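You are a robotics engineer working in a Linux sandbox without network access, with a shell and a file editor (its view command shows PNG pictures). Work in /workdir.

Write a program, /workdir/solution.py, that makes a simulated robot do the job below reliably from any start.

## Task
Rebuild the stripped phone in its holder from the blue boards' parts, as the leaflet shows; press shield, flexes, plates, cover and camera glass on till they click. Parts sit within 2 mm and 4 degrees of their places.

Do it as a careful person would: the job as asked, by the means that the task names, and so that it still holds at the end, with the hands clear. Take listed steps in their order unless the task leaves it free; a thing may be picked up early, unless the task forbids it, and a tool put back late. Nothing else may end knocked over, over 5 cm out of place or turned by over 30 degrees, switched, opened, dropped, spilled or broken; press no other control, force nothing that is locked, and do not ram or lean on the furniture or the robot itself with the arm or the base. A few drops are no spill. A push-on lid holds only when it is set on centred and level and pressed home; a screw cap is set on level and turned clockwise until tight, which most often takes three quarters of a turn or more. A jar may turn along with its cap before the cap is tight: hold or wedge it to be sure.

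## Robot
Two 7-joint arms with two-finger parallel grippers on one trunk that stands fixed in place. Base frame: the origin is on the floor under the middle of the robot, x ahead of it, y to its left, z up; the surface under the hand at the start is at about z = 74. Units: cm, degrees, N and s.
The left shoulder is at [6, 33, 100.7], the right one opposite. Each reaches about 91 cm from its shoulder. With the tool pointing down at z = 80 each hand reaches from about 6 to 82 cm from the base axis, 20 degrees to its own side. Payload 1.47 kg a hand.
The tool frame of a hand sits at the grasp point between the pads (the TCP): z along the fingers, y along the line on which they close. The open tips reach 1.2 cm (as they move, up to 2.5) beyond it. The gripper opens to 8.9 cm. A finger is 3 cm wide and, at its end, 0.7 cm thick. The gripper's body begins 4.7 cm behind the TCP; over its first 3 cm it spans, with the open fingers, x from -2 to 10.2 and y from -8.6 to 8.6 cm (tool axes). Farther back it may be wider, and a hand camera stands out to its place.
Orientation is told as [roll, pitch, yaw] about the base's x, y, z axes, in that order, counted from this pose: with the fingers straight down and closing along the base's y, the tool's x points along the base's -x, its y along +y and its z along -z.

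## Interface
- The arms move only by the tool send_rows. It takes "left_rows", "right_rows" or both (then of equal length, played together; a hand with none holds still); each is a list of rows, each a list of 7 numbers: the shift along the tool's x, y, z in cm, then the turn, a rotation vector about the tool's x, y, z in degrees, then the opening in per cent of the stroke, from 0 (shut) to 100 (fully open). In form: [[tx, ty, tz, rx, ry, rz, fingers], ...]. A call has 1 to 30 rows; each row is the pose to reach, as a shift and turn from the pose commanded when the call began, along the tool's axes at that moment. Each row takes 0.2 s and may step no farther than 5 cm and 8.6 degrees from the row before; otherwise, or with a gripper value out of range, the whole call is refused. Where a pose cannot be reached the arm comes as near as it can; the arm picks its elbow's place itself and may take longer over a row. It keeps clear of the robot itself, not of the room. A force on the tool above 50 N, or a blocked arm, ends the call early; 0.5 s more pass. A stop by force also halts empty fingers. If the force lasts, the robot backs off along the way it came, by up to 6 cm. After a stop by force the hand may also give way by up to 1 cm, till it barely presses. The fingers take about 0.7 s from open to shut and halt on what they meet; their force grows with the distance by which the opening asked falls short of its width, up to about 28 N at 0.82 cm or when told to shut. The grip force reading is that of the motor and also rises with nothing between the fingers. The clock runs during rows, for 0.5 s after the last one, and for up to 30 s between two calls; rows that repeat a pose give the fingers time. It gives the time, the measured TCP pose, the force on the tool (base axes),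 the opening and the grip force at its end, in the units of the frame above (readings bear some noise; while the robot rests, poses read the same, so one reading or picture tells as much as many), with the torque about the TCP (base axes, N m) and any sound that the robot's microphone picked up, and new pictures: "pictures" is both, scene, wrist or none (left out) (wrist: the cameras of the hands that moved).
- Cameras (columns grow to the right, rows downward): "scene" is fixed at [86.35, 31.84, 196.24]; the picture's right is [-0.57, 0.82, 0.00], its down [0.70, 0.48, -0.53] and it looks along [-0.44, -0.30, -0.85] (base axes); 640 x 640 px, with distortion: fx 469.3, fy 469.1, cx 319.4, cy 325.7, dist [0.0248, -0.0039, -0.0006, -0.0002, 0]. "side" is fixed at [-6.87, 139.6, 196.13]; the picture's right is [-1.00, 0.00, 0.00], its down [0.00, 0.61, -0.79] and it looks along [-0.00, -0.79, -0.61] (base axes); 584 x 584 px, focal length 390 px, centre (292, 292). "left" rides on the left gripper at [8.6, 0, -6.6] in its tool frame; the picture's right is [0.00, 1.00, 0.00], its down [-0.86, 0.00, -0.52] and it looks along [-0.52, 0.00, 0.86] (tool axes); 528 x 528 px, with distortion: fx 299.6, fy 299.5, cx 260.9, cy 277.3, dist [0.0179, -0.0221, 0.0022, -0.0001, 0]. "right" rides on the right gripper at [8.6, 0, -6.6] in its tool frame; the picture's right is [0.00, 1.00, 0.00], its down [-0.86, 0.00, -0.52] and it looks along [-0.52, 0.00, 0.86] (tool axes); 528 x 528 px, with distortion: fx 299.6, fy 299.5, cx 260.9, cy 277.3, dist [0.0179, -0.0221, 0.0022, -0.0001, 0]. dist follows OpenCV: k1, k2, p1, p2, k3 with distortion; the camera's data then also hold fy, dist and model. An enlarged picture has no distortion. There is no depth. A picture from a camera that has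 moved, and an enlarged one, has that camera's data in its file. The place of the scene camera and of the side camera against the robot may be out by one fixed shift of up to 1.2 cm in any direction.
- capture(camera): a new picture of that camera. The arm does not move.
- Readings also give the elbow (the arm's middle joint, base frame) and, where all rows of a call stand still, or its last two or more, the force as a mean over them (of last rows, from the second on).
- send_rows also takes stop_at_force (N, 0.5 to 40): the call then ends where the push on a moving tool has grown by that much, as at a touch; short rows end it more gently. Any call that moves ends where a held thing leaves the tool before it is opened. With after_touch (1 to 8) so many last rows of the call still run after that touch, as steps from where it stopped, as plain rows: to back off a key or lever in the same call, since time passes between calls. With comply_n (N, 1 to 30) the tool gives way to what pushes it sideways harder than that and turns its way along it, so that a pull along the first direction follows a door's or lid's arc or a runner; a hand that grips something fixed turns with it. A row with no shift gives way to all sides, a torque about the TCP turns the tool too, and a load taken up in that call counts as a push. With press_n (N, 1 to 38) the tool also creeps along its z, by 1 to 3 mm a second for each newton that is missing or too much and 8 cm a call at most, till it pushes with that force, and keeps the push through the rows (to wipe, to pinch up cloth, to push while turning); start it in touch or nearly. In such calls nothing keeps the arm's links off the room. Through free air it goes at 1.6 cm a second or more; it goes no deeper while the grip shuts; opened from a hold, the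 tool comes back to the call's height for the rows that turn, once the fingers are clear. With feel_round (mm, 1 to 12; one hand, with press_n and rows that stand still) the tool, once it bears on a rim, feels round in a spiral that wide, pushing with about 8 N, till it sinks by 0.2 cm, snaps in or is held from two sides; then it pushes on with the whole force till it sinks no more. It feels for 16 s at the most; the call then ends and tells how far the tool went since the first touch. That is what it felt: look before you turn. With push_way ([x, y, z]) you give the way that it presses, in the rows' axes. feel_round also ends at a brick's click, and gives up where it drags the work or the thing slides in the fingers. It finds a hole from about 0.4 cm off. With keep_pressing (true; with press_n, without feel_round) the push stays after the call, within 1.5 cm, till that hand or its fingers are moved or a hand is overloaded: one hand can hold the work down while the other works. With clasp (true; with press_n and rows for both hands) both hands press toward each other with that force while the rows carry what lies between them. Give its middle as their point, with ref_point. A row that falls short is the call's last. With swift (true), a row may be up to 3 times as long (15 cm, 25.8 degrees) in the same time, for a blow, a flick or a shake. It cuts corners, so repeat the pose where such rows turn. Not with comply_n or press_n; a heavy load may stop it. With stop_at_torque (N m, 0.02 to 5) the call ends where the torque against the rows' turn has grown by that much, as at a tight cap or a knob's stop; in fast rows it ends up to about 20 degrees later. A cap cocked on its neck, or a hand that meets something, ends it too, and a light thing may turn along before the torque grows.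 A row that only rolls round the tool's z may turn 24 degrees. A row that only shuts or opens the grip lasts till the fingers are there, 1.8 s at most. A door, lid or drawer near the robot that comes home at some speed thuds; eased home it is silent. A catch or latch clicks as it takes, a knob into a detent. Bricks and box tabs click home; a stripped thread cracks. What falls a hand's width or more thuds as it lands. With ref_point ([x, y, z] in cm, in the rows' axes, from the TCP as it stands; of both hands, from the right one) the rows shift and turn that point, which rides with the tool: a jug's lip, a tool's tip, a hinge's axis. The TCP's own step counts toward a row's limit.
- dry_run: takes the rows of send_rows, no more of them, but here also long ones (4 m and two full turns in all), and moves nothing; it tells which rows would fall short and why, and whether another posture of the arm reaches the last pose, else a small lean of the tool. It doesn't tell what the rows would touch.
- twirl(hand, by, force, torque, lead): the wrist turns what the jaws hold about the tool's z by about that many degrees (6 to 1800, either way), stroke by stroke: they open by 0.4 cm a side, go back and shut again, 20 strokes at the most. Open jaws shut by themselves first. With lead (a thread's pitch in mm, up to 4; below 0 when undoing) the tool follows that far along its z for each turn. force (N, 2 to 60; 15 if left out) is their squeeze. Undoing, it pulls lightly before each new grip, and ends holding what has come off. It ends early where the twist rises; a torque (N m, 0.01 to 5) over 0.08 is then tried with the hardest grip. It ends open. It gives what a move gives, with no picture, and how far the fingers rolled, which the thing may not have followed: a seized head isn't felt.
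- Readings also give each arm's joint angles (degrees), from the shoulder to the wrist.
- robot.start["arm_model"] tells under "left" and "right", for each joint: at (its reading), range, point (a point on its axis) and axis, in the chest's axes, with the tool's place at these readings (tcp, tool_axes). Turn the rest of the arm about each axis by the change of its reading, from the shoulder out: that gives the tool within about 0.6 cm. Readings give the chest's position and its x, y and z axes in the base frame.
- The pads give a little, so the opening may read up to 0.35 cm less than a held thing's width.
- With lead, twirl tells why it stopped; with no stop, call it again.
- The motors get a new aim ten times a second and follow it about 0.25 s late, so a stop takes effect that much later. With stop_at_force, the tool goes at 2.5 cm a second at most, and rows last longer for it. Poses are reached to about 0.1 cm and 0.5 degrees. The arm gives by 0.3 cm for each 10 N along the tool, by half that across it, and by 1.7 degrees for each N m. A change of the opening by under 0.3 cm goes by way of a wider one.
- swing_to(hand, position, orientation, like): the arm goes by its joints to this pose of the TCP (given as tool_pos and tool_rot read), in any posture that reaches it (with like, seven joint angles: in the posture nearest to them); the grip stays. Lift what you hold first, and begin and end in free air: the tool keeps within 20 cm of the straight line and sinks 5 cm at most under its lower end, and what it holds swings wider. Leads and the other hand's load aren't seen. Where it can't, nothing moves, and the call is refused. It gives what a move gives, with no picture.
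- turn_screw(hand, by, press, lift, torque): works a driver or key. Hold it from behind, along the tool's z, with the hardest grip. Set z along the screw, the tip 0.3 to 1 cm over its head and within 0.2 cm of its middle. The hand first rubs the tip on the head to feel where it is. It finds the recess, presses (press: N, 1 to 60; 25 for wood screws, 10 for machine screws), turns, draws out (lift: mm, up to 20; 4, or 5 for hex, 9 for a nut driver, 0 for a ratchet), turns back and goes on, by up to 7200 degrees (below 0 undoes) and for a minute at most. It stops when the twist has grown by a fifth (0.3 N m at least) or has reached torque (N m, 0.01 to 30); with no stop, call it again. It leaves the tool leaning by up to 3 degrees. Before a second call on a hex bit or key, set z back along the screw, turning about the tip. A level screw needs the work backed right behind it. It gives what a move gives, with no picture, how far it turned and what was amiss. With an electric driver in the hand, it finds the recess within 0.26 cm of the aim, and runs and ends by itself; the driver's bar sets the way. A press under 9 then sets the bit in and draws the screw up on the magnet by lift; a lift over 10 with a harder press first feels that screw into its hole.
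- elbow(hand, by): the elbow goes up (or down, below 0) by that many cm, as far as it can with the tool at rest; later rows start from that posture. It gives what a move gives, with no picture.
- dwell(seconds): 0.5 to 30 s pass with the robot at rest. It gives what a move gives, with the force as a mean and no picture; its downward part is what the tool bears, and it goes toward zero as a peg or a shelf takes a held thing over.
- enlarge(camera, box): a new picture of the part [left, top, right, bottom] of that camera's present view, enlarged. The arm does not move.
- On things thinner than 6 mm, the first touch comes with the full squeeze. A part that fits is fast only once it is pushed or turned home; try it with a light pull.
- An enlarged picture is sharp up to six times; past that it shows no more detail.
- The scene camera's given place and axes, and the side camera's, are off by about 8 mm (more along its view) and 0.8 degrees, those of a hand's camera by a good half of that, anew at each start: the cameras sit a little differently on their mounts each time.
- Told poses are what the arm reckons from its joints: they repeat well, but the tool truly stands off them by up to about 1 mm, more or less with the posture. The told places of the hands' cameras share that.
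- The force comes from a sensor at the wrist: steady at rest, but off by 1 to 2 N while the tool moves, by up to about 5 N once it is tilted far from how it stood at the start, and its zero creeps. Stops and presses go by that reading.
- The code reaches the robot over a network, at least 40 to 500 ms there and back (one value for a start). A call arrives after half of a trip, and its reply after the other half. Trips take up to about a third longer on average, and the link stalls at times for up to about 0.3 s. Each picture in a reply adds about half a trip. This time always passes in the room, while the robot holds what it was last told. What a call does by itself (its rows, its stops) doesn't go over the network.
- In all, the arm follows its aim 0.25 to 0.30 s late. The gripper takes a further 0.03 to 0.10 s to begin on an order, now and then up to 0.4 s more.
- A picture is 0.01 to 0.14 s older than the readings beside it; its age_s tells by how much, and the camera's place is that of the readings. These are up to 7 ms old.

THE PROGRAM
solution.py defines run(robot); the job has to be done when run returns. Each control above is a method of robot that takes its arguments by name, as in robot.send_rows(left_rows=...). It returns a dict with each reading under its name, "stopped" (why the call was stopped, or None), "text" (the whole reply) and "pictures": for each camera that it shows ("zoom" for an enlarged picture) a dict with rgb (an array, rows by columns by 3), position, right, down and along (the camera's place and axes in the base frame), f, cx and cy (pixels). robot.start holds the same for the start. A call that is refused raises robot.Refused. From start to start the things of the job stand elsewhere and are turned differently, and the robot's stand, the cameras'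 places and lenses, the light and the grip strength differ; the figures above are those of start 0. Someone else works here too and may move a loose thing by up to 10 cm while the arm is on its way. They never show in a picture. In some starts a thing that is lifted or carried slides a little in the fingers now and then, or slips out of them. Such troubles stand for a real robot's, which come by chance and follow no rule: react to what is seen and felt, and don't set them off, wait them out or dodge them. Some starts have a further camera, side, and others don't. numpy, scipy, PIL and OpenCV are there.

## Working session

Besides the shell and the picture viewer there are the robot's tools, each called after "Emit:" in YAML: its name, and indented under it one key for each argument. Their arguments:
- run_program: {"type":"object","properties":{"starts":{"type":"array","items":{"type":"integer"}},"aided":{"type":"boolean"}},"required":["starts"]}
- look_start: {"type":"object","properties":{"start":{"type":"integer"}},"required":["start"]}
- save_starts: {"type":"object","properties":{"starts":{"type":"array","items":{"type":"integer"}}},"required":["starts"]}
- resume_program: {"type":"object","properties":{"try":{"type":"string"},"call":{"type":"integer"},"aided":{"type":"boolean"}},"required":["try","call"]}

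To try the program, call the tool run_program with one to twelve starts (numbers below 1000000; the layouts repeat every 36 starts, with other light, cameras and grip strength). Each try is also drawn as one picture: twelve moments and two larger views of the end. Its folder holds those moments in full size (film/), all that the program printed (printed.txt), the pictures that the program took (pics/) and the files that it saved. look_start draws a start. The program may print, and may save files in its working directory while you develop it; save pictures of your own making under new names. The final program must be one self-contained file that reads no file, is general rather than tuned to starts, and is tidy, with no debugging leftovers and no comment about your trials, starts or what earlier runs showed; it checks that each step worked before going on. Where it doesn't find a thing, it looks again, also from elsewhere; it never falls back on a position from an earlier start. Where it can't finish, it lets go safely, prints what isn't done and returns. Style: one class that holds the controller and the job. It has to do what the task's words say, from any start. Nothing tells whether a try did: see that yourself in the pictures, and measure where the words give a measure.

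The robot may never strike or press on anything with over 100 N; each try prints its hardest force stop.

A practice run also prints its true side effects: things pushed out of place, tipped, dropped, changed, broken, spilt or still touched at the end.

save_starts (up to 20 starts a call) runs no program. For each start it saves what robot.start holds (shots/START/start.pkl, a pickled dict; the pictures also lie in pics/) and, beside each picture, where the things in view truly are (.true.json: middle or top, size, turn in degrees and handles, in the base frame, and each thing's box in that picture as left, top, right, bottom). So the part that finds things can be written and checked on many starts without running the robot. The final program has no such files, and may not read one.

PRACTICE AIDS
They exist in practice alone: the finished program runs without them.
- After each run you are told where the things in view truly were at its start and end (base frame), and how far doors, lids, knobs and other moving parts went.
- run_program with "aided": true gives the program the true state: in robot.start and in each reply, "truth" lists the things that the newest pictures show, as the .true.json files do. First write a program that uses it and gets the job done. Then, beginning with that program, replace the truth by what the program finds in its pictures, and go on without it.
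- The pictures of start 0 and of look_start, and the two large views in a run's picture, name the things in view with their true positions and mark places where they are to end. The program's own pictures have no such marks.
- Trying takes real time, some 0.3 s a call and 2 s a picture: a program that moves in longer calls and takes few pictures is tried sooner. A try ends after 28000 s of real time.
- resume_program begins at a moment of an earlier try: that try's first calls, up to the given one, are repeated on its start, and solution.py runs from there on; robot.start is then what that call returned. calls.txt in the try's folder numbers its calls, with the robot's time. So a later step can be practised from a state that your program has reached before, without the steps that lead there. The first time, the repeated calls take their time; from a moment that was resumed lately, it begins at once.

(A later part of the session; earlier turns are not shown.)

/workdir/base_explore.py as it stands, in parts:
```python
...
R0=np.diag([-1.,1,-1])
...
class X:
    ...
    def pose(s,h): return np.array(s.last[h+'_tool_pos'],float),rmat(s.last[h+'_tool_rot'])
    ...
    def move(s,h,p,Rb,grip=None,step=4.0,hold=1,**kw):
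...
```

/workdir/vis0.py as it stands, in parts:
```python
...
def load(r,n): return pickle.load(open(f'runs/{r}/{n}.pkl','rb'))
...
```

View /workdir/tmp/a.png

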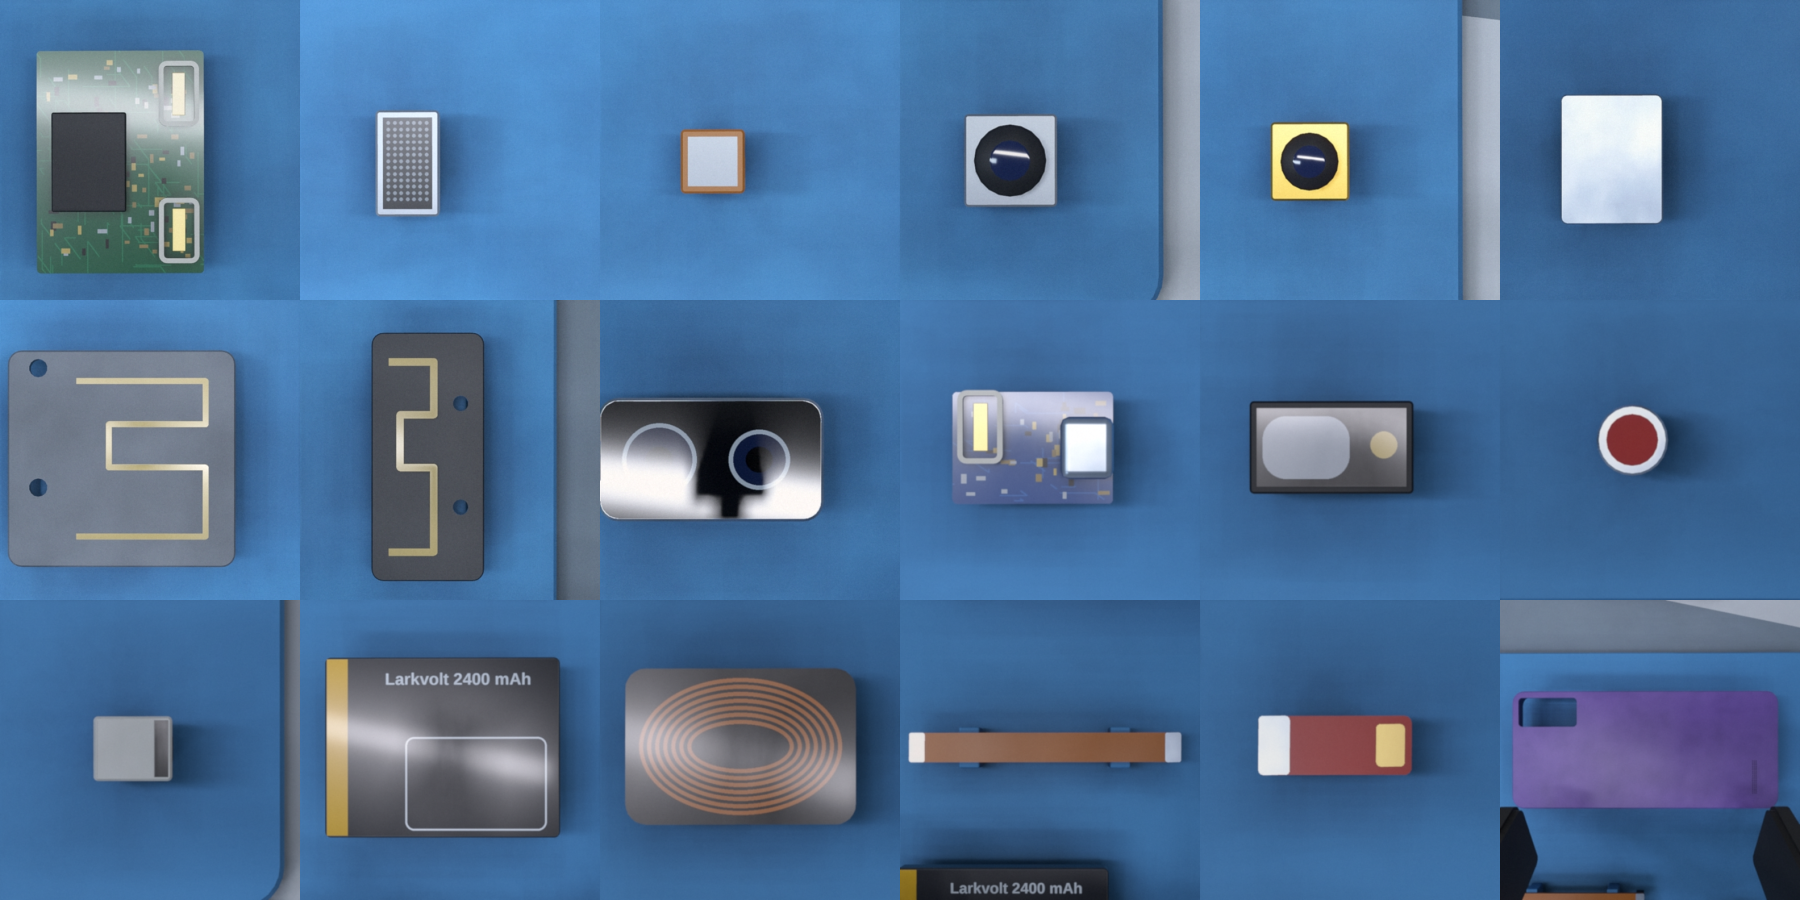

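View /workdir/tmp/b.png

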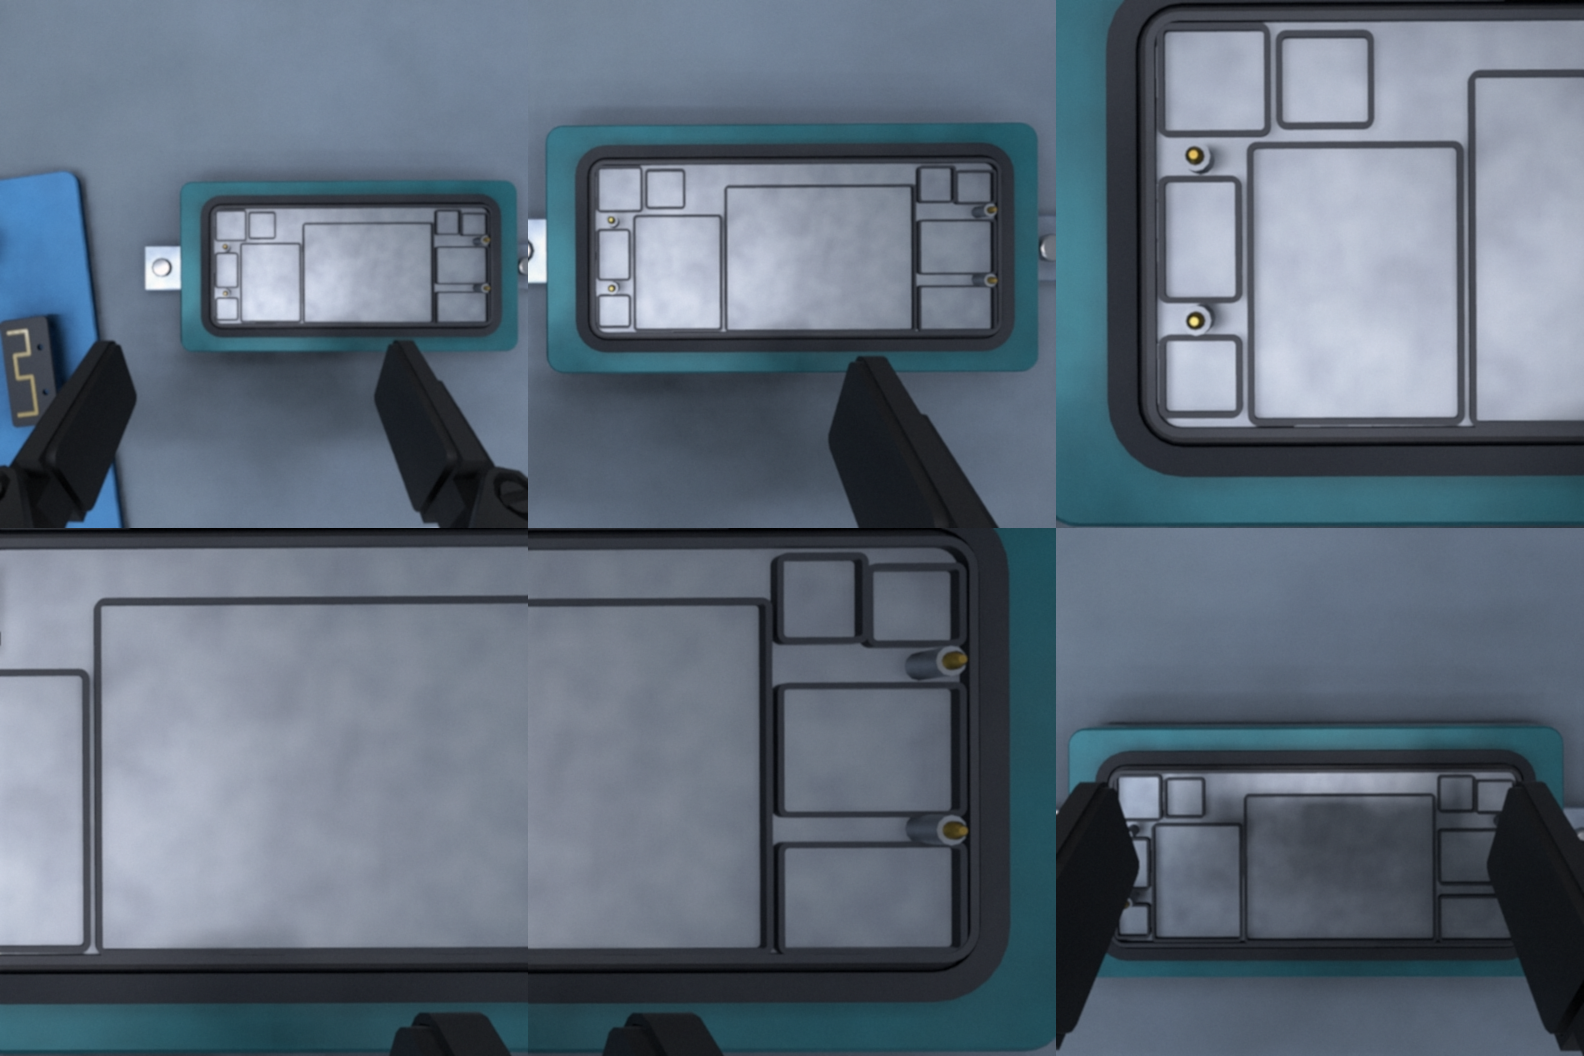

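```bash
cd /workdir; cat > tmp/m.py <<'E'
import pickle,numpy as np,json,glob
np.set_printoptions(suppress=True,linewidth=200)
for i in range(36):
    s=pickle.load(open(f'shots/{i}/start.pkl','rb'))
    T={}
    for f in glob.glob(f'shots/{i}/pics/*.true.json'):
        for t in json.load(open(f))['things']: T[t['name']]=t
    if i==0:
        print(list(s)); print(T.keys()); print([j['range'] for j in s['arm_model']['left']['joints']] if 'joints' in s['arm_model']['left'] else s['arm_model']['left']); print({k:v for k,v in s['pictures']['left'].items() if k!='rgb'})
    g=lambda n:(T[n]['centre'][:2],T[n]['yaw']) if n in T else None
    print(i,np.round(s['left_tool_pos']),s['left_tool_rot'],np.round(s['left_joint angles']),np.round(s['right_tool_pos']),np.round(s['right_joint angles']),g('green main board'),g('slim battery'))
E
python3 tmp/m.py | sed 's/\. / /g' | cut -c1-900; grep -h -E "^(move|turn)" runs/008_start0/printed.txt | cut -c1-200 | sed -n '1,60p' | awk 'NR%5==1'
```

```text
['stopped', 'text', 't', 'left_tool_pos', 'left_tool_rot', 'left_ft_force', 'left_wrist_torque', 'left_finger_gap', 'left_gripper_force', 'left_joint angles', 'left_elbow', 'right_tool_pos', 'right_tool_rot', 'right_ft_force', 'right_wrist_torque', 'right_finger_gap', 'right_gripper_force', 'right_joint angles', 'right_elbow', 'chest position', 'chest axes', 'pictures', 'arm_model']
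dict_keys(['green main board', 'blue dock board', 'ear speaker', 'front camera', 'main camera', 'wide camera', 'speaker box', 'coin motor', 'headphone jack', 'slim battery', 'charging coil', 'chip shield', 'long flex', 'battery flex', 'board cover plate', 'dock cover plate'])
{'at': [39.42, -15.28, -13.96, 115.84, -3.72, 79.0, -153.38], 'range': [[-175.0, 175.0], [-116.0, 118.0], [-175.0, 175.0], [-3.0, 181.0], [-175.0, 175.0], [-95.0, 178.0], [-175.0, 175.0]], 'point': [[6.0, 33.0, 0.0], [6.0, 33.0, 0.0], [0.03, 37.9, 28.26], [4.63, 35.76, 29.61], [36.23, 20.47, 30.68], [36.23, 20.47, 30.68], [43.03, 17.06, 20.99]], 'axis': [[0.0, 0.0, -1.0], [0.635, 0.7725, 0.0], [0.2036, -0.1674, -0.9646], [0.4365, 0.8974, -0.0636], [-0.8775, 0.4403, 0.1902], [0.4485, 0.8938, 0.0001], [-0.0007, 0.0002, 1.0]], 'slides': [False, False, False, False, False, False, False], 'tcp': [43.04, 17.06, 6.01], 'tool_axes': [[-1.0, 0.0005, -0.0007], [0.0005, 1.0, -0.0002], [0.0007, -0.0002, -1.0]]}
{'position': array([ 34.45,  17.19, 113.32]), 'right': array([0.0002, 1    , 0.0001]), 'down': array([ 0.8555, -0.0002,  0.5179]), 'along': array([ 0.5179, -0.0001, -0.8555]), 'f': 299.6, 'cx': 260.9, 'cy': 277.3, 'fy': 299.5, 'dist': array([ 0.0179, -0.0221,  0.0022, -0.0001,  0    ]), 'model': 'radial', 'age_s': 0.028}
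0 [ 43  17 107.] [0.0, 0.0, 0.0] [  39  -15  -14  116   -4   79 -153.] [ 41 -21 105.] [  80  -34  -47  123  -24   83 -138.] ([60.7, 19.8], -83.0) ([68.4, -21.4], -78.0)
1 [ 41  21 110.] [0.0, 0.0, 0.0] [  37  -21  -15  116   -5   84 -156.] [ 42 -19 108.] [  60  -22  -31  116  -11   82 -149.] ([66.5, 30.6], -85.0) ([63.0, -10.1], -116.0)
2 [ 34  61 100.] [-0.1, 0.2, -0.1] [-41 -14  -3 127  -1  68 136.] [ 42 -19 102.] [  63  -22  -36  126  -13   73 -147.] ([64.6, 31.4], -89.0) ([65.9, -11.3], -83.0)
3 [ 41  22 104.] [0.0, 0.1, 0.0] [  40  -24  -19  127   -8   76 -155.] [ 43 -16 104.] [  83  -21  -50  117  -16   77 -141.] ([66.5, 30.5], -92.0) ([61.2, -9.3], -82.0)
4 [ 45  66 100.] [0.0, 0.0, 0.0] [-37   8  -3 102   0  71 140.] [ 41 -22 108.] [  78  -35  -44  118  -24   89 -139.] ([67.4, 26.9], -92.0) ([68.1, -19.1], -71.0)
5 [ 42  20 106.] [0.1, 0.0, 0.0] [  38  -20  -15  120   -5   79 -155.] [ 37 -12 109.] [  61  -21  -22  116   -8   83 -139.] ([61.0, 29.2], -84.0) ([53.5, -11.9], -89.0)
6 [ 49  22 100.] [0.1, -0.1, 0.1] [  96  -25  -71  118  -25   72 -145.] [ 42 -19 104.] [  59  -21  -32  121  -11   76 -148.] ([65.7, 30.9], -91.0) ([61.5, -13.2], -70.0)
7 [ 44  16 106.] [0.1, 0.2, 0.1] [  40  -13  -14  115   -3   78 -152.] [ 44 -14 101.] [  83  -17  -51  120  -14   72 -142.] ([66.6, 31.2], -93.0) ([62.1, -13.0], -80.0)
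8 [ 46  65 108.] [0.0, 0.0, -0.1] [-26   8 -14  89   2  83 140.] [ 42 -19 104.] [  81  -30  -48  123  -22   79 -139.] ([64.8, 24.8], -87.0) ([68.2, -17.2], -107.0)
9 [ 40  23 109.] [-0.1, 0.0, 0.0] [  43  -25  -20  118   -8   85 -155.] [ 44 -15 107.] [  86  -22  -51  113  -17   82 -140.] ([60.7, 31.2], -88.0) ([64.9, -7.6], -103.0)
10 [ 44  14 105.] [0.0, 0.0, 0.0] [  48  -11  -19  114   -4   77 -150.] [ 42 -18 100.] [  82  -27  -51  126  -22   73 -139.] ([64.7, 26.4], -97.0) ([67.5, -13.5], -106.0)
11 [ 45  10 103.] [0.0, 0.0, 0.0] [  28   -5    3  112    0   73 -150.] [ 53 -28 102.] [ -79   25   97  108  -25   76 -155.] ([69.6, 21.7], -96.0) ([61.6, -20.1], -85.0)
12 [58 21 99.] [0.0, -0.1, 0.0] [ 128  -38  -95   98  -39   80 -141.] [ 37 -14 108.] [  60  -24  -22  120   -9   83 -139.] ([61.9, 31.3], -94.0) ([65.2, -10.4], -89.0)
13 [ 41  22 105.] [0.0, 0.0, 0.0] [  92  -45  -52  123  -34   90 -130.] [ 44 -16 101.] [  83  -20  -51  122  -17   72 -141.] ([61.1, 28.7], -79.0) ([61.8, -10.5], -84.0)
14 [49 20 99.] [0.0, 0.0, 0.0] [ 102  -21  -76  117  -22   70 -146.] [ 38 -11 109.] [  51  -18  -13  114   -4   84 -141.] ([65.8, 30.9], -93.0) ([57.7, -10.3], -95.0)
15 [ 45  11 105.] [0.0, 0.0, 0.0] [  27   -7    2  111    0   75 -151.] [ 41 -22 105.] [  78  -36  -46  125  -25   83 -138.] ([65.5, 24.5], -85.0) ([62.2, -15.1], -117.0)
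16 [ 35  61 108.] [0.0, 0.0, 0.0] [-54 -15   8 114   2  81 134.] [ 42 -20 104.] [  61  -24  -34  123  -14   77 -148.] ([63.5, 30.6], -91.0) ([55.8, -11.9], -91.0)
17 [ 43  18 104.] [0.0, 0.0, 0.0] [  39  -17  -15  121   -4   75 -154.] [ 43 -18 108.] [  83  -27  -48  114  -20   85 -140.] ([68.3, 26.0], -88.0) ([63.1, -19.6], -69.0)
18 [ 35  17 110.] [-0.1, 0.1, 0.3] [  59  -30  -22  121  -10   87 -140.] [ 43 -18 104.] [  57  -19  -30  121  -10   76 -149.] ([61.8, 30.4], -93.0) ([55.2, -12.3], -95.0)
19 [ 35  60 109.] [0.0, 0.0, 0.0] [-53 -15   8 113   2  82 135.] [ 41 -22 102.] [  54  -26  -30  129  -13   74 -150.] ([65.9, 30.0], -83.0) ([61.8, -12.1], -111.0)
20 [ 46  65 109.] [0.0, 0.0, 0.0] [-25   8 -15  86   2  86 140.] [ 42 -20 107.] [  80  -31  -46  118  -22   85 -139.] ([66.6, 25.4], -84.0) ([60.7, -21.9], -67.0)
21 [47 64 99.] [-0.1, 0.1, 0.0] [-34   8  -3 104   0  68 143.] [ 48 -26 100.] [  87  -31  -66  120  -29   76 -147.] ([66.0, 21.3], -97.0) ([65.3, -19.0], -105.0)
22 [ 46  24 107.] [0.1, -0.1, 0.0] [  66  -19  -44  113  -14   82 -154.] [ 43 -18 105.] [  56  -19  -29  119   -9   78 -149.] ([62.7, 30.3], -91.0) ([62.1, -8.6], -99.0)
23 [56 25 99.] [0.0, 0.0, 0.0] [ -62   34   88  103  -35   78 -146.] [ 56 -31 102.] [ 111  -39  -86  100  -39   84 -150.] ([69.3, 26.9], -89.0) ([63.0, -11.6], -103.0)
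24 [ 43  18 107.] [-0.1, 0.0, 0.0] [  39  -17  -14  117   -4   79 -154.] [ 40 -24 109.] [  77  -38  -43  118  -24   91 -139.] ([67.3, 21.6], -87.0) ([66.9, -16.9], -104.0)
25 [ 43  17 105.] [0.1, 0.1, -0.1] [  34  -16   -9  119   -3   77 -155.] [ 44 -15 106.] [  86  -21  -52  115  -17   79 -140.] ([57.8, 29.2], -82.0) ([61.3, -16.7], -66.0)
26 [ 42  19 103.] [0.0, 0.0, 0.0] [  39  -18  -15  124   -5   73 -154.] [ 43 -18 102.] [  61  -20  -34  124  -11   73 -148.] ([62.3, 30.5], -84.0) ([66.7, -8.0], -89.0)
27 [ 44  14 103.] [0.0, 0.0, 0.0] [  40  -11  -13  118   -2   72 -152.] [ 40 -24 107.] [  76  -38  -43  123  -25   87 -139.] ([61.9, 18.4], -80.0) ([61.5, -23.2], -86.0)
28 [ 42  18 103.] [0.0, 0.0, 0.0] [  72  -24  -42  122  -16   76 -144.] [ 58 -30  99.] [ 116  -43  -89   99  -44   84 -147.] ([71.9, 23.6], -88.0) ([62.0, -12.3], -101.0)
29 [ 45  67 101.] [0.0, 0.0, 0.0] [-38   8  -3 101   0  71 139.] [ 47 -26  99.] [  75  -24  -57  124  -21   70 -153.] ([64.9, 24.9], -83.0) ([70.0, -12.9], -104.0)
30 [ 40  23 108.] [0.0, 0.0, 0.0] [  36  -24  -15  120   -6   83 -157.] [ 46 -21 100.] [  71  -17  -49  122  -13   70 -152.] ([67.4, 29.2], -84.0) ([65.5, -8.6], -112.0)
31 [48 22 99.] [-0.1, -0.1, 0.0] [  95  -26  -71  120  -26   71 -145.] [ 36 -15 109.] [  58  -26  -21  119   -9   85 -140.] ([65.3, 31.3], -88.0) ([58.4, -11.9], -98.0)
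32 [ 50  27 100.] [0.0, 0.0, 0.0] [ -70   62  111  113  -56   96 -130.] [ 43 -16 107.] [  85  -24  -50  114  -18   82 -140.] ([66.3, 29.6], -84.0) ([60.7, -12.7], -89.0)
33 [ 35  61 108.] [0.0, 0.0, 0.0] [-53 -15   8 114   2  81 135.] [ 41 -21 108.] [  63  -26  -34  118  -14   84 -147.] ([65.7, 31.2], -86.0) ([63.2, -13.1], -97.0)
34 [ 37  13 107.] [0.0, 0.0, 0.0] [  61  -24  -23  121   -9   82 -138.] [ 46 -27 102.] [  86  -38  -61  121  -33   81 -143.] ([63.3, 20.2], -83.0) ([61.7, -20.8], -88.0)
35 [ 42  20 104.] [0.1, 0.1, -0.1] [  69  -27  -40  123  -17   79 -144.] [ 37 -14 108.] [  60  -25  -22  120   -9   84 -139.] ([60.1, 29.8], -86.0) ([54.9, -10.3], -86.0)
move right [ 55.38 -22.77  82.64] err [-0.04  0.02 -0.  ] [ 0.1  0.  -0.1] F [-0.3, -0.3, -0.2] gap 8.88 0.2 None 2.5 [132.2, -20.1, -126.8, 136.5, -61.9, 12.3, -132.9] []
move right [ 62.88 -32.97  82.44] err [-0.03 -0.01  0.05] [ 0.1 -0.1 -0.1] F [0.2, 0.1, 0.2] gap 8.88 0.0 None 13.2 [124.6, -33.7, -127.8, 123.1, -56.6, 18.4, -153.9] []
move right [66.92 -1.5  82.64] err [-0.02  0.02 -0.03] [ 0.  -0.1  0.1] F [0.3, -0.2, 0.0] gap 8.88 0.0 None 24.8 [170.9, -53.2, -126.8, 89.9, -74.3, 50.3, -107.8] []
move left [46.08 19.14 82.64] err [ 0.03  0.02 -0.  ] [-0.1  0.1 -0. ] F [1.1, -0.4, 0.4] gap 8.88 0.1 None 36.2 [39.4, -1.2, -23.2, 151.3, -56.4, 11.9, -103.2] []
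move left [60.68 18.94 82.44] err [0.04 0.02 0.05] [-0.1 -0.  -0.1] F [1.2, -0.5, 0.6] gap 8.88 0.1 None 46.3 [25.5, 19.7, -11.5, 126.4, -26.0, 12.2, -133.3] []
```

```bash
cd /workdir; cat > arm.py <<'E'
import pickle,numpy as np
from scipy.spatial.transform import Rotation as Rot
from scipy.optimize import least_squares
np.set_printoptions(suppress=True,linewidth=200)
S=pickle.load(open('/workdir/shots/0/start.pkl','rb'))
def fk(h,q):
    m=S['arm_model'][h]; T=np.eye(4)
    for a,p,ax,v in zip(m['at'],m['point'],m['axis'],q):
        R=Rot.from_rotvec(np.array(ax)/np.linalg.norm(ax)*(v-a),degrees=True).as_matrix(); A=np.eye(4); A[:3,:3]=R; A[:3,3]=p-R@p; T=T@A
    E=np.eye(4); E[:3,:3]=Rot.from_matrix(np.array(m['tool_axes']).T).as_matrix(); E[:3,3]=m['tcp']; T=T@E; T[2,3]+=100.7; return T
def tool(head,lean): return Rot.from_euler('ZY',[head,-lean],degrees=True).as_matrix()@np.diag([1.,-1,-1])
def ik(h,p,R,like):
    like=np.array(like,float)
    def f(q):
        T=fk(h,q); return np.r_[T[:3,3]-p,Rot.from_matrix(T[:3,:3]@R.T).as_rotvec(degrees=True),1e-3*(q-like)*[1,1,3,1,.3,1,.3]]
    s=least_squares(f,like); return s.x,np.abs(s.fun[:6]).max()
if __name__=='__main__':
  for lean in (33,45):
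    for h,P in (('left',[(68,15,100,0),(50,30,78,0),(52,12,78,10),(58,22,78,0),(65,30,78,0),(86,20,78,0),(67,16,78,0),(77,-7,78,0),(67,-7,78,0)]),('right',[(68,-15,100,0),(47,-12,78,0),(55,-8,78,-26),(55,-33,78,24),(64,-30,78,0),(84,-8,78,-14),(67,4,78,0),(77,17,78,0),(74,12,78,0)])):
        for x,y,z,head in P:
            q,e=ik(h,np.array([x,y,z]),tool(head,lean),[20 if h=='left' else -20,20,0,100,0,40,0]); print(lean,h,(x,y,z,head),q.round(),round(e,2))
E
python3 arm.py
```

```text
33 left (68, 15, 100, 0) [ 18.  13.  -0. 107. -20.  29.  33.] 0.0
33 left (50, 30, 78, 0) [  9.  15.  -1. 158.   9. -26.  -1.] 0.0
33 left (52, 12, 78, 10) [ 24.  19.   1. 132. -86.  19. 117.] 0.0
33 left (58, 22, 78, 0) [ 24.  26.  -1. 136.  46. -17. -25.] 0.0
33 left (65, 30, 78, 0) [  7.  30.  -1. 127.  18. -11. -12.] 0.0
33 left (86, 20, 78, 0) [ 10.  66.  -1.  59. -12.  23.  20.] 0.0
33 left (67, 16, 78, 0) [ 12.  35.  -0. 110. -69.   7.  78.] 0.0
33 left (77, -7, 78, 0) [ 33.  72.  -1.  45. -28.  38.  51.] 0.0
33 left (67, -7, 78, 0) [ 35.  51.   1.  83. -46.  26.  74.] 0.0
33 right (68, -15, 100, 0) [ 15.  14.   4. 107. -21.  29.  34.] 0.0
33 right (47, -12, 78, 0) [-132. -154.   16.  126.  -27. -119.  192.] 0.0
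33 right (55, -8, 78, -26) [ 29.  27.   5. 120. -66.  33. 115.] 0.0
33 right (55, -33, 78, 24) [-21.  25.   2. 136. -75. -22.  35.] 0.0
33 right (64, -30, 78, 0) [  7.  29.   1. 129.  20. -12. -14.] 0.0
33 right (84, -8, 78, -14) [ 21.  75.   0.  38. -28.  42.  53.] 0.0
33 right (67, 4, 78, 0) [ 30.  48.   4.  88. -53.  25.  77.] 0.0
33 right (77, 17, 78, 0) [ 44.  85. -23.  23.  -0.  47.  47.] 3.23
33 right (74, 12, 78, 0) [ 37.  74.   1.  40. -31.  42.  56.] 0.0
45 left (68, 15, 100, 0) [ 16.  11.  -0. 114. -47.  15.  58.] 0.0
45 left (50, 30, 78, 0) [  9.  25.  -1. 161.   6. -51.   2.] 0.0
45 left (52, 12, 78, 10) [ 49.  35.  -1. 132.  72. -39. -18.] 0.0
45 left (58, 22, 78, 0) [ 22.  31.  -1. 142.  24. -38.  -3.] 0.0
45 left (65, 30, 78, 0) [  6.  35.  -1. 132.   6. -32.  -1.] 0.0
45 left (86, 20, 78, 0) [  8.  64.  -2.  67. -43.   5.  49.] 0.0
45 left (67, 16, 78, 0) [ 29.  41.  -2. 117.  44. -26. -20.] 0.0
45 left (77, -7, 78, 0) [ 32.  67.  -0.  57. -56.  26.  77.] 0.0
45 left (67, -7, 78, 0) [ 35.  50.   1.  85. -78.  26. 104.] 0.0
45 right (68, -15, 100, 0) [ 12.  12.   4. 114. -49.  15.  59.] 0.0
45 right (47, -12, 78, 0) [ 46.  29.   4. 148.  53. -45.  -5.] 0.0
45 right (55, -8, 78, -26) [ 33.  28.   5. 120. -82.  42. 133.] 0.0
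45 right (55, -33, 78, 24) [-21.  30.   2. 145. -47. -40.   4.] 0.0
45 right (64, -30, 78, 0) [  4.  34.   2. 134.   8. -33.  -4.] 0.0
45 right (84, -8, 78, -14) [ 21.  69.   1.  53. -56.  30.  78.] 0.0
45 right (67, 4, 78, 0) [ 30.  47.   4.  90. -85.  25. 107.] 0.0
45 right (77, 17, 78, 0) [ 47.  89. -35.  23.  -1.  38.  56.] 1.72
45 right (74, 12, 78, 0) [ 36.  69.   2.  54. -58.  32.  80.] 0.0
```

```bash
cd /workdir; cat > solution.py <<'E'
import numpy as np
from scipy.spatial.transform import Rotation as Rot
E
sed -n '3,200p' base_explore.py >> solution.py; cat >> solution.py <<'E'
def run(robot):
    x=X(robot)
    def go(h,p,head,lean=45):
        import io,contextlib
        with contextlib.redirect_stdout(io.StringIO()): r=x.move(h,p,tool(head,lean),step=3)
        q,R=x.pose(h)
        print(h[0],p,head,np.round(q-p,2),np.round(Rot.from_matrix(R@tool(head,lean).T).as_rotvec(degrees=True),1),r['t'],np.round(r[h+'_joint angles']).astype(int),np.round(r[h+'_elbow']).astype(int),r['stopped'],'reach' in r['text'])
    for h,s in (('left',1),('right',-1)):
        R=tool(0,31)
        x.last=robot.swing_to(hand=h,position=[60,s*20,98],orientation=list(Rot.from_matrix(R@R0).as_euler('xyz',degrees=True)),like=[15,10,0,120,-30,25,40])
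        print(x.last['text'][:700]); x.cmd[h]=(np.array([60,s*20,98.]),R)
    go('right',[52,-33,95],0,25)
    for P in [(75,0,82,0),(50,30,82,0),(75,0,82,0),(52,12,82,10),(75,0,82,0),(60,22,82,-7),(70,10,82,0),(65,30,82,0),(77,-7,82,0),(84,20,82,0),(70,10,82,0),(76,28,82,0),(75,0,82,0)]: go('left',list(P[:3]),P[3])
    go('left',[52,33,95],0,25)
    for P in [(75,0,82,0),(47,-12,82,0),(75,0,82,0),(55,-8,82,-26),(74,14,82,0),(55,-33,82,24),(67,4,82,0),(66,-32,82,12),(75,0,82,0),(84,-8,82,-14),(75,0,82,0),(76,-30,82,12),(75,0,82,0)]: go('right',list(P[:3]),P[3])
E
```

```text
(no output)
```

Emit:
run_program:
  starts: [32]

```text
start 32: the program ran to its end; ended at 94 s after 30 calls; force stops 0; side effects: none; picture: runs/011_start32/film.png
truly, at the start (base frame, cm): green main board middle [66.3, 29.6, 75.5], turned -84.0 degrees; blue dock board middle [54.7, -11.4, 75.5], turned -89.0 degrees; ear speaker middle [58.7, 30.0, 75.5], turned -84.0 degrees; front camera middle [59.2, 25.9, 75.6], turned -84.0 degrees; main camera middle [59.6, 21.7, 75.7], turned -84.0 degrees; wide camera middle [63.5, 22.1, 75.7], turned -84.0 degrees; speaker box middle [54.8, -16.8, 75.6], turned -89.0 degrees; coin motor middle [54.8, -21.2, 75.5], turned -89.0 degrees; headphone jack middle [54.9, -25.2, 75.6], turned -89.0 degrees; slim battery middle [60.7, -12.7, 75.5], turned -89.0 degrees; charging coil middle [60.2, -22.9, 75.4], turned -89.0 degrees; chip shield middle [67.7, 23.8, 75.3], turned -84.0 degrees; long flex middle [66.4, -13.8, 75.2], turned -89.0 degrees; battery flex middle [65.2, -23.4, 75.2], turned -89.0 degrees; board cover plate middle [73.4, 29.6, 75.4], turned -84.0 degrees; dock cover plate middle [75.0, 23.9, 75.4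], turned -84.0 degrees
truly, at the end (base frame, cm): green main board middle [66.3, 29.6, 75.5], turned -84.0 degrees; blue dock board middle [54.7, -11.4, 75.5], turned -89.0 degrees; ear speaker middle [58.7, 30.0, 75.5], turned -84.0 degrees; front camera middle [59.2, 25.9, 75.6], turned -84.0 degrees; main camera middle [59.6, 21.7, 75.7], turned -84.0 degrees; wide camera middle [63.5, 22.1, 75.7], turned -84.0 degrees; slim battery middle [60.7, -12.7, 75.5], turned -89.0 degrees; charging coil middle [60.2, -22.9, 75.4], turned -89.0 degrees; chip shield middle [67.7, 23.8, 75.3], turned -84.0 degrees; long flex middle [66.4, -13.8, 75.2], turned -89.0 degrees; board cover plate middle [73.4, 29.6, 75.4], turned -84.0 degrees; dock cover plate middle [75.0, 23.9, 75.4], turned -84.0 degrees; purple back cover middle [74.7, -17.6, 75.8], turned -89.0 degrees; camera glass middle [81.1, 28.2, 75.5], turned -84.0 degrees; stripped phone middle [69.5, 8.5, 75.9], turned -90.0 degrees; large blue parts board middle [66.3, -17.8, 75.0], turned -89.0 degrees
 115] None False
l [60, 22, 82] -7 [ 0.   -0.02 -0.02] [-0.  -0.1  0.2] 29.5 [ 67  51 -70 136 -47 -45  75] [ 20  13 118] None False
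l [70, 10, 82] 0 [-0.01 -0.02  0.04] [0.1 0.1 0.1] 31.6 [ 50  43 -39 105 -58  -7  88] [ 23  18 119] None False
l [65, 30, 82] 0 [-0.07  0.09  0.  ] [0.1 0.1 0.1] 34.0 [ 51  52 -66 126 -52 -42  78] [ 25  17 117] None False
l [77, -7, 82] 0 [-0.02 -0.02 -0.03] [0.1 0.2 0.1] 37.6 [ 38  62 -10  61 -41  24  69] [ 29  16 110] None False
l [84, 20, 82] 0 [0.01 0.07 0.01] [ 0.   0.1 -0. ] 40.8 [  9  55  -3  77 -44   5  51] [ 33  29 113] None False
l [70, 10, 82] 0 [-0.01 -0.06  0.03] [ 0.   0.1 -0.1] 43.0 [ 52  44 -40 107 -47  -8  79] [ 23  17 119] None False
l [76, 28, 82] 0 [0.03 0.07 0.07] [ 0.1  0.1 -0. ] 45.4 [ 16  43 -23 101 -57 -14  66] [ 29  28 119] None False
l [75, 0, 82] 0 [-0.05 -0.04 -0.03] [ 0.1  0.1 -0. ] 48.5 [ 41  52 -20  83 -43  11  73] [ 27  17 115] None False
l [52, 33, 95] 0 [-0.05  0.04 -0.04] [-0.1 -0.1 -0.1] 52.5 [ 13 -15 -13 145  -7  25   5] [  4  35 130] None False
r [75, 0, 82] 0 [0.02 0.01 0.  ] [-0.1  0.1 -0.2] 56.5 [ 43  52 -22  83 -38  10  70] [ 27 -17 115] None False
r [47, -12, 82] 0 [-0.01 -0.01  0.01] [-0.  -0.1 -0.1] 59.7 [112  49 -84 154 -41 -26  92] [  2 -10 119] None False
r [75, 0, 82] 0 [ 0.01 -0.1   0.02] [-0.1  0.  -0.2] 62.9 [ 42  52 -22  83 -39  10  71] [ 27 -17 115] None False
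r [55, -8, 82] -26 [-0.06 -0.04  0.04] [0.1 0.1 0.1] 65.5 [ 86  33 -53 126 -47  20 111] [ 11 -15 123] None False
r [74, 14, 82] 0 [0.01 0.   0.  ] [ 0.   0.1 -0.2] 68.5 [ 47  69 -18  51 -28  30  66] [ 27 -13 107] None False
r [55, -33, 82] 24 [-0.07 -0.05  0.  ] [-0.1 -0.1 -0.1] 72.8 [ 39  48 -64 138 -60 -68  46] [ 27 -22 119] None False
r [67, 4, 82] 0 [-0.04  0.02 -0.02] [0.1 0.1 0. ] 76.4 [ 64  49 -38  98 -28   6  73] [ 20 -12 117] None False
r [66, -32, 82] 12 [-0.01 -0.05  0.02] [-0.1 -0.  -0.1] 80.0 [ 31  44 -50 120 -58 -45  60] [ 28 -25 119] None False
r [75, 0, 82] 0 [-0.02  0.05 -0.03] [ 0.   0.2 -0.1] 83.4 [ 41  52 -20  83 -41  11  72] [ 27 -17 115] None False
r [84, -8, 82] -14 [-0.03 -0.06 -0.02] [ 0.1 -0.   0.3] 85.4 [ 30  65 -16  59 -32  25  66] [ 32 -20 109] None False
r [75, 0, 82] 0 [-0.01  0.03 -0.02] [ 0.1 -0.   0. ] 87.4 [ 42  52 -21  83 -40  10  72] [ 27 -17 115] None False
r [76, -30, 82] 12 [0.01 0.01 0.03] [ 0.1 -0.2 -0. ] 90.6 [-12  44   5  99 -66 -13  48] [ 30 -38 118] None False
r [75, 0, 82] 0 [ 0.02  0.04 -0.06] [ 0.1  0.2 -0. ] 93.8 [ 41  52 -20  83 -42  11  72] [ 27 -17 115] None False
```

```bash
cd /workdir; cat runs/011*/printed.txt
```

```text
t: 4.0
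left_tool_pos: [60.01, 20.01, 98.02]
left_tool_rot: [0.1, 31.0, 179.9]
left_ft_force: [0.1, 0.0, -0.1]
left_wrist_torque: [0.02, 0.01, -0.01]
left_finger_gap: 8.89
left_gripper_force: 0.0
left_joint angles: [16.5, -1.0, -2.0, 127.8, -18.2, 24.0, 29.1]
left_elbow: [10.6, 31.8, 130.11]
right_tool_pos: [43.3, -16.3, 106.85]
right_tool_rot: [0.0, -0.1, 0.0]
right_ft_force: [0.0, 0.1, 0.4]
right_wrist_torque: [0.01, 0.01, 0.0]
right_finger_gap: 8.89
right_gripper_force: 0.1
right_joint angles: [85.0, -23.6, -49.8, 114.0, -18.0, 82.1, -139.7]
right_elbow: [9.21, -41.89, 128.9]
chest position: [-0.01, -0.01, 100.7]
chest axes: [[1.0, 0.0, 0.0001], [0.0, 1.0, 0.0], [-0.0001, 0.0, 1.0]]
t: 8.3
left_tool_pos: [59.98, 20.01, 97.98]
left_tool_rot: [0.0, 30.9, 179.8]
left_ft_force: [0.1, 0.4, -0.1]
left_wrist_torque: [-0.04, 0.02, -0.04]
left_finger_gap: 8.89
left_gripper_force: 0.1
left_joint angles: [16.5, -1.0, -2.0, 127.9, -18.2, 24.1, 29.0]
left_elbow: [10.6, 31.8, 130.11]
right_tool_pos: [60.01, -20.02, 98.04]
right_tool_rot: [-0.2, 30.9, 179.7]
right_ft_force: [-0.3, 0.1, 0.1]
right_wrist_torque: [-0.04, -0.03, 0.0]
right_finger_gap: 8.89
right_gripper_force: 0.1
right_joint angles: [26.9, -1.0, -12.4, 127.7, -18.6, 24.2, 29.8]
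right_elbow: [10.62, -31.9, 130.1]
chest position: [-0.0, -0.01, 100.7]
chest axes: [[1.0, 0.0, 0.0], [0.0, 1.0, 0.0], [0.0, 0.0, 1.0]]
r [52, -33, 95] 0 [-0.02  0.01 -0.02] [ 0.2 -0.2  0.1] 10.5 [ 18 -16 -19 145 -10  25   8] [  3 -36 130] None False
l [75, 0, 82] 0 [-0.03 -0.08  0.02] [ 0.1 -0.1 -0.2] 13.5 [ 41  52 -20  83 -43  11  73] [ 27  17 115] None False
l [50, 30, 82] 0 [-0.02  0.02  0.01] [ 0.2 -0.1 -0.1] 17.3 [ 74  55 -81 158 -42 -59  70] [ 18  11 117] None False
l [75, 0, 82] 0 [-0.03  0.03  0.  ] [ 0.1 -0.  -0.2] 21.1 [ 41  52 -20  83 -43  11  73] [ 27  17 115] None False
l [52, 12, 82] 10 [0.02 0.05 0.  ] [-0.3 -0.  -0.3] 23.9 [102  46 -79 140 -59 -13 114] [  7  11 120] None False
l [75, 0, 82] 0 [ 0.06 -0.03  0.05] [ 0.   0.1 -0. ] 26.7 [ 40  52 -19  82 -44  12  74] [ 27  18 115] None False
l [60, 22, 82] -7 [ 0.   -0.02 -0.02] [-0.  -0.1  0.2] 29.5 [ 67  51 -70 136 -47 -45  75] [ 20  13 118] None False
l [70, 10, 82] 0 [-0.01 -0.02  0.04] [0.1 0.1 0.1] 31.6 [ 50  43 -39 105 -58  -7  88] [ 23  18 119] None False
l [65, 30, 82] 0 [-0.07  0.09  0.  ] [0.1 0.1 0.1] 34.0 [ 51  52 -66 126 -52 -42  78] [ 25  17 117] None False
l [77, -7, 82] 0 [-0.02 -0.02 -0.03] [0.1 0.2 0.1] 37.6 [ 38  62 -10  61 -41  24  69] [ 29  16 110] None False
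l [84, 20, 82] 0 [0.01 0.07 0.01] [ 0.   0.1 -0. ] 40.8 [  9  55  -3  77 -44   5  51] [ 33  29 113] None False
l [70, 10, 82] 0 [-0.01 -0.06  0.03] [ 0.   0.1 -0.1] 43.0 [ 52  44 -40 107 -47  -8  79] [ 23  17 119] None False
l [76, 28, 82] 0 [0.03 0.07 0.07] [ 0.1  0.1 -0. ] 45.4 [ 16  43 -23 101 -57 -14  66] [ 29  28 119] None False
l [75, 0, 82] 0 [-0.05 -0.04 -0.03] [ 0.1  0.1 -0. ] 48.5 [ 41  52 -20  83 -43  11  73] [ 27  17 115] None False
l [52, 33, 95] 0 [-0.05  0.04 -0.04] [-0.1 -0.1 -0.1] 52.5 [ 13 -15 -13 145  -7  25   5] [  4  35 130] None False
r [75, 0, 82] 0 [0.02 0.01 0.  ] [-0.1  0.1 -0.2] 56.5 [ 43  52 -22  83 -38  10  70] [ 27 -17 115] None False
r [47, -12, 82] 0 [-0.01 -0.01  0.01] [-0.  -0.1 -0.1] 59.7 [112  49 -84 154 -41 -26  92] [  2 -10 119] None False
r [75, 0, 82] 0 [ 0.01 -0.1   0.02] [-0.1  0.  -0.2] 62.9 [ 42  52 -22  83 -39  10  71] [ 27 -17 115] None False
r [55, -8, 82] -26 [-0.06 -0.04  0.04] [0.1 0.1 0.1] 65.5 [ 86  33 -53 126 -47  20 111] [ 11 -15 123] None False
r [74, 14, 82] 0 [0.01 0.   0.  ] [ 0.   0.1 -0.2] 68.5 [ 47  69 -18  51 -28  30  66] [ 27 -13 107] None False
r [55, -33, 82] 24 [-0.07 -0.05  0.  ] [-0.1 -0.1 -0.1] 72.8 [ 39  48 -64 138 -60 -68  46] [ 27 -22 119] None False
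r [67, 4, 82] 0 [-0.04  0.02 -0.02] [0.1 0.1 0. ] 76.4 [ 64  49 -38  98 -28   6  73] [ 20 -12 117] None False
r [66, -32, 82] 12 [-0.01 -0.05  0.02] [-0.1 -0.  -0.1] 80.0 [ 31  44 -50 120 -58 -45  60] [ 28 -25 119] None False
r [75, 0, 82] 0 [-0.02  0.05 -0.03] [ 0.   0.2 -0.1] 83.4 [ 41  52 -20  83 -41  11  72] [ 27 -17 115] None False
r [84, -8, 82] -14 [-0.03 -0.06 -0.02] [ 0.1 -0.   0.3] 85.4 [ 30  65 -16  59 -32  25  66] [ 32 -20 109] None False
r [75, 0, 82] 0 [-0.01  0.03 -0.02] [ 0.1 -0.   0. ] 87.4 [ 42  52 -21  83 -40  10  72] [ 27 -17 115] None False
r [76, -30, 82] 12 [0.01 0.01 0.03] [ 0.1 -0.2 -0. ] 90.6 [-12  44   5  99 -66 -13  48] [ 30 -38 118] None False
r [75, 0, 82] 0 [ 0.02  0.04 -0.06] [ 0.1  0.2 -0. ] 93.8 [ 41  52 -20  83 -42  11  72] [ 27 -17 115] None False
```

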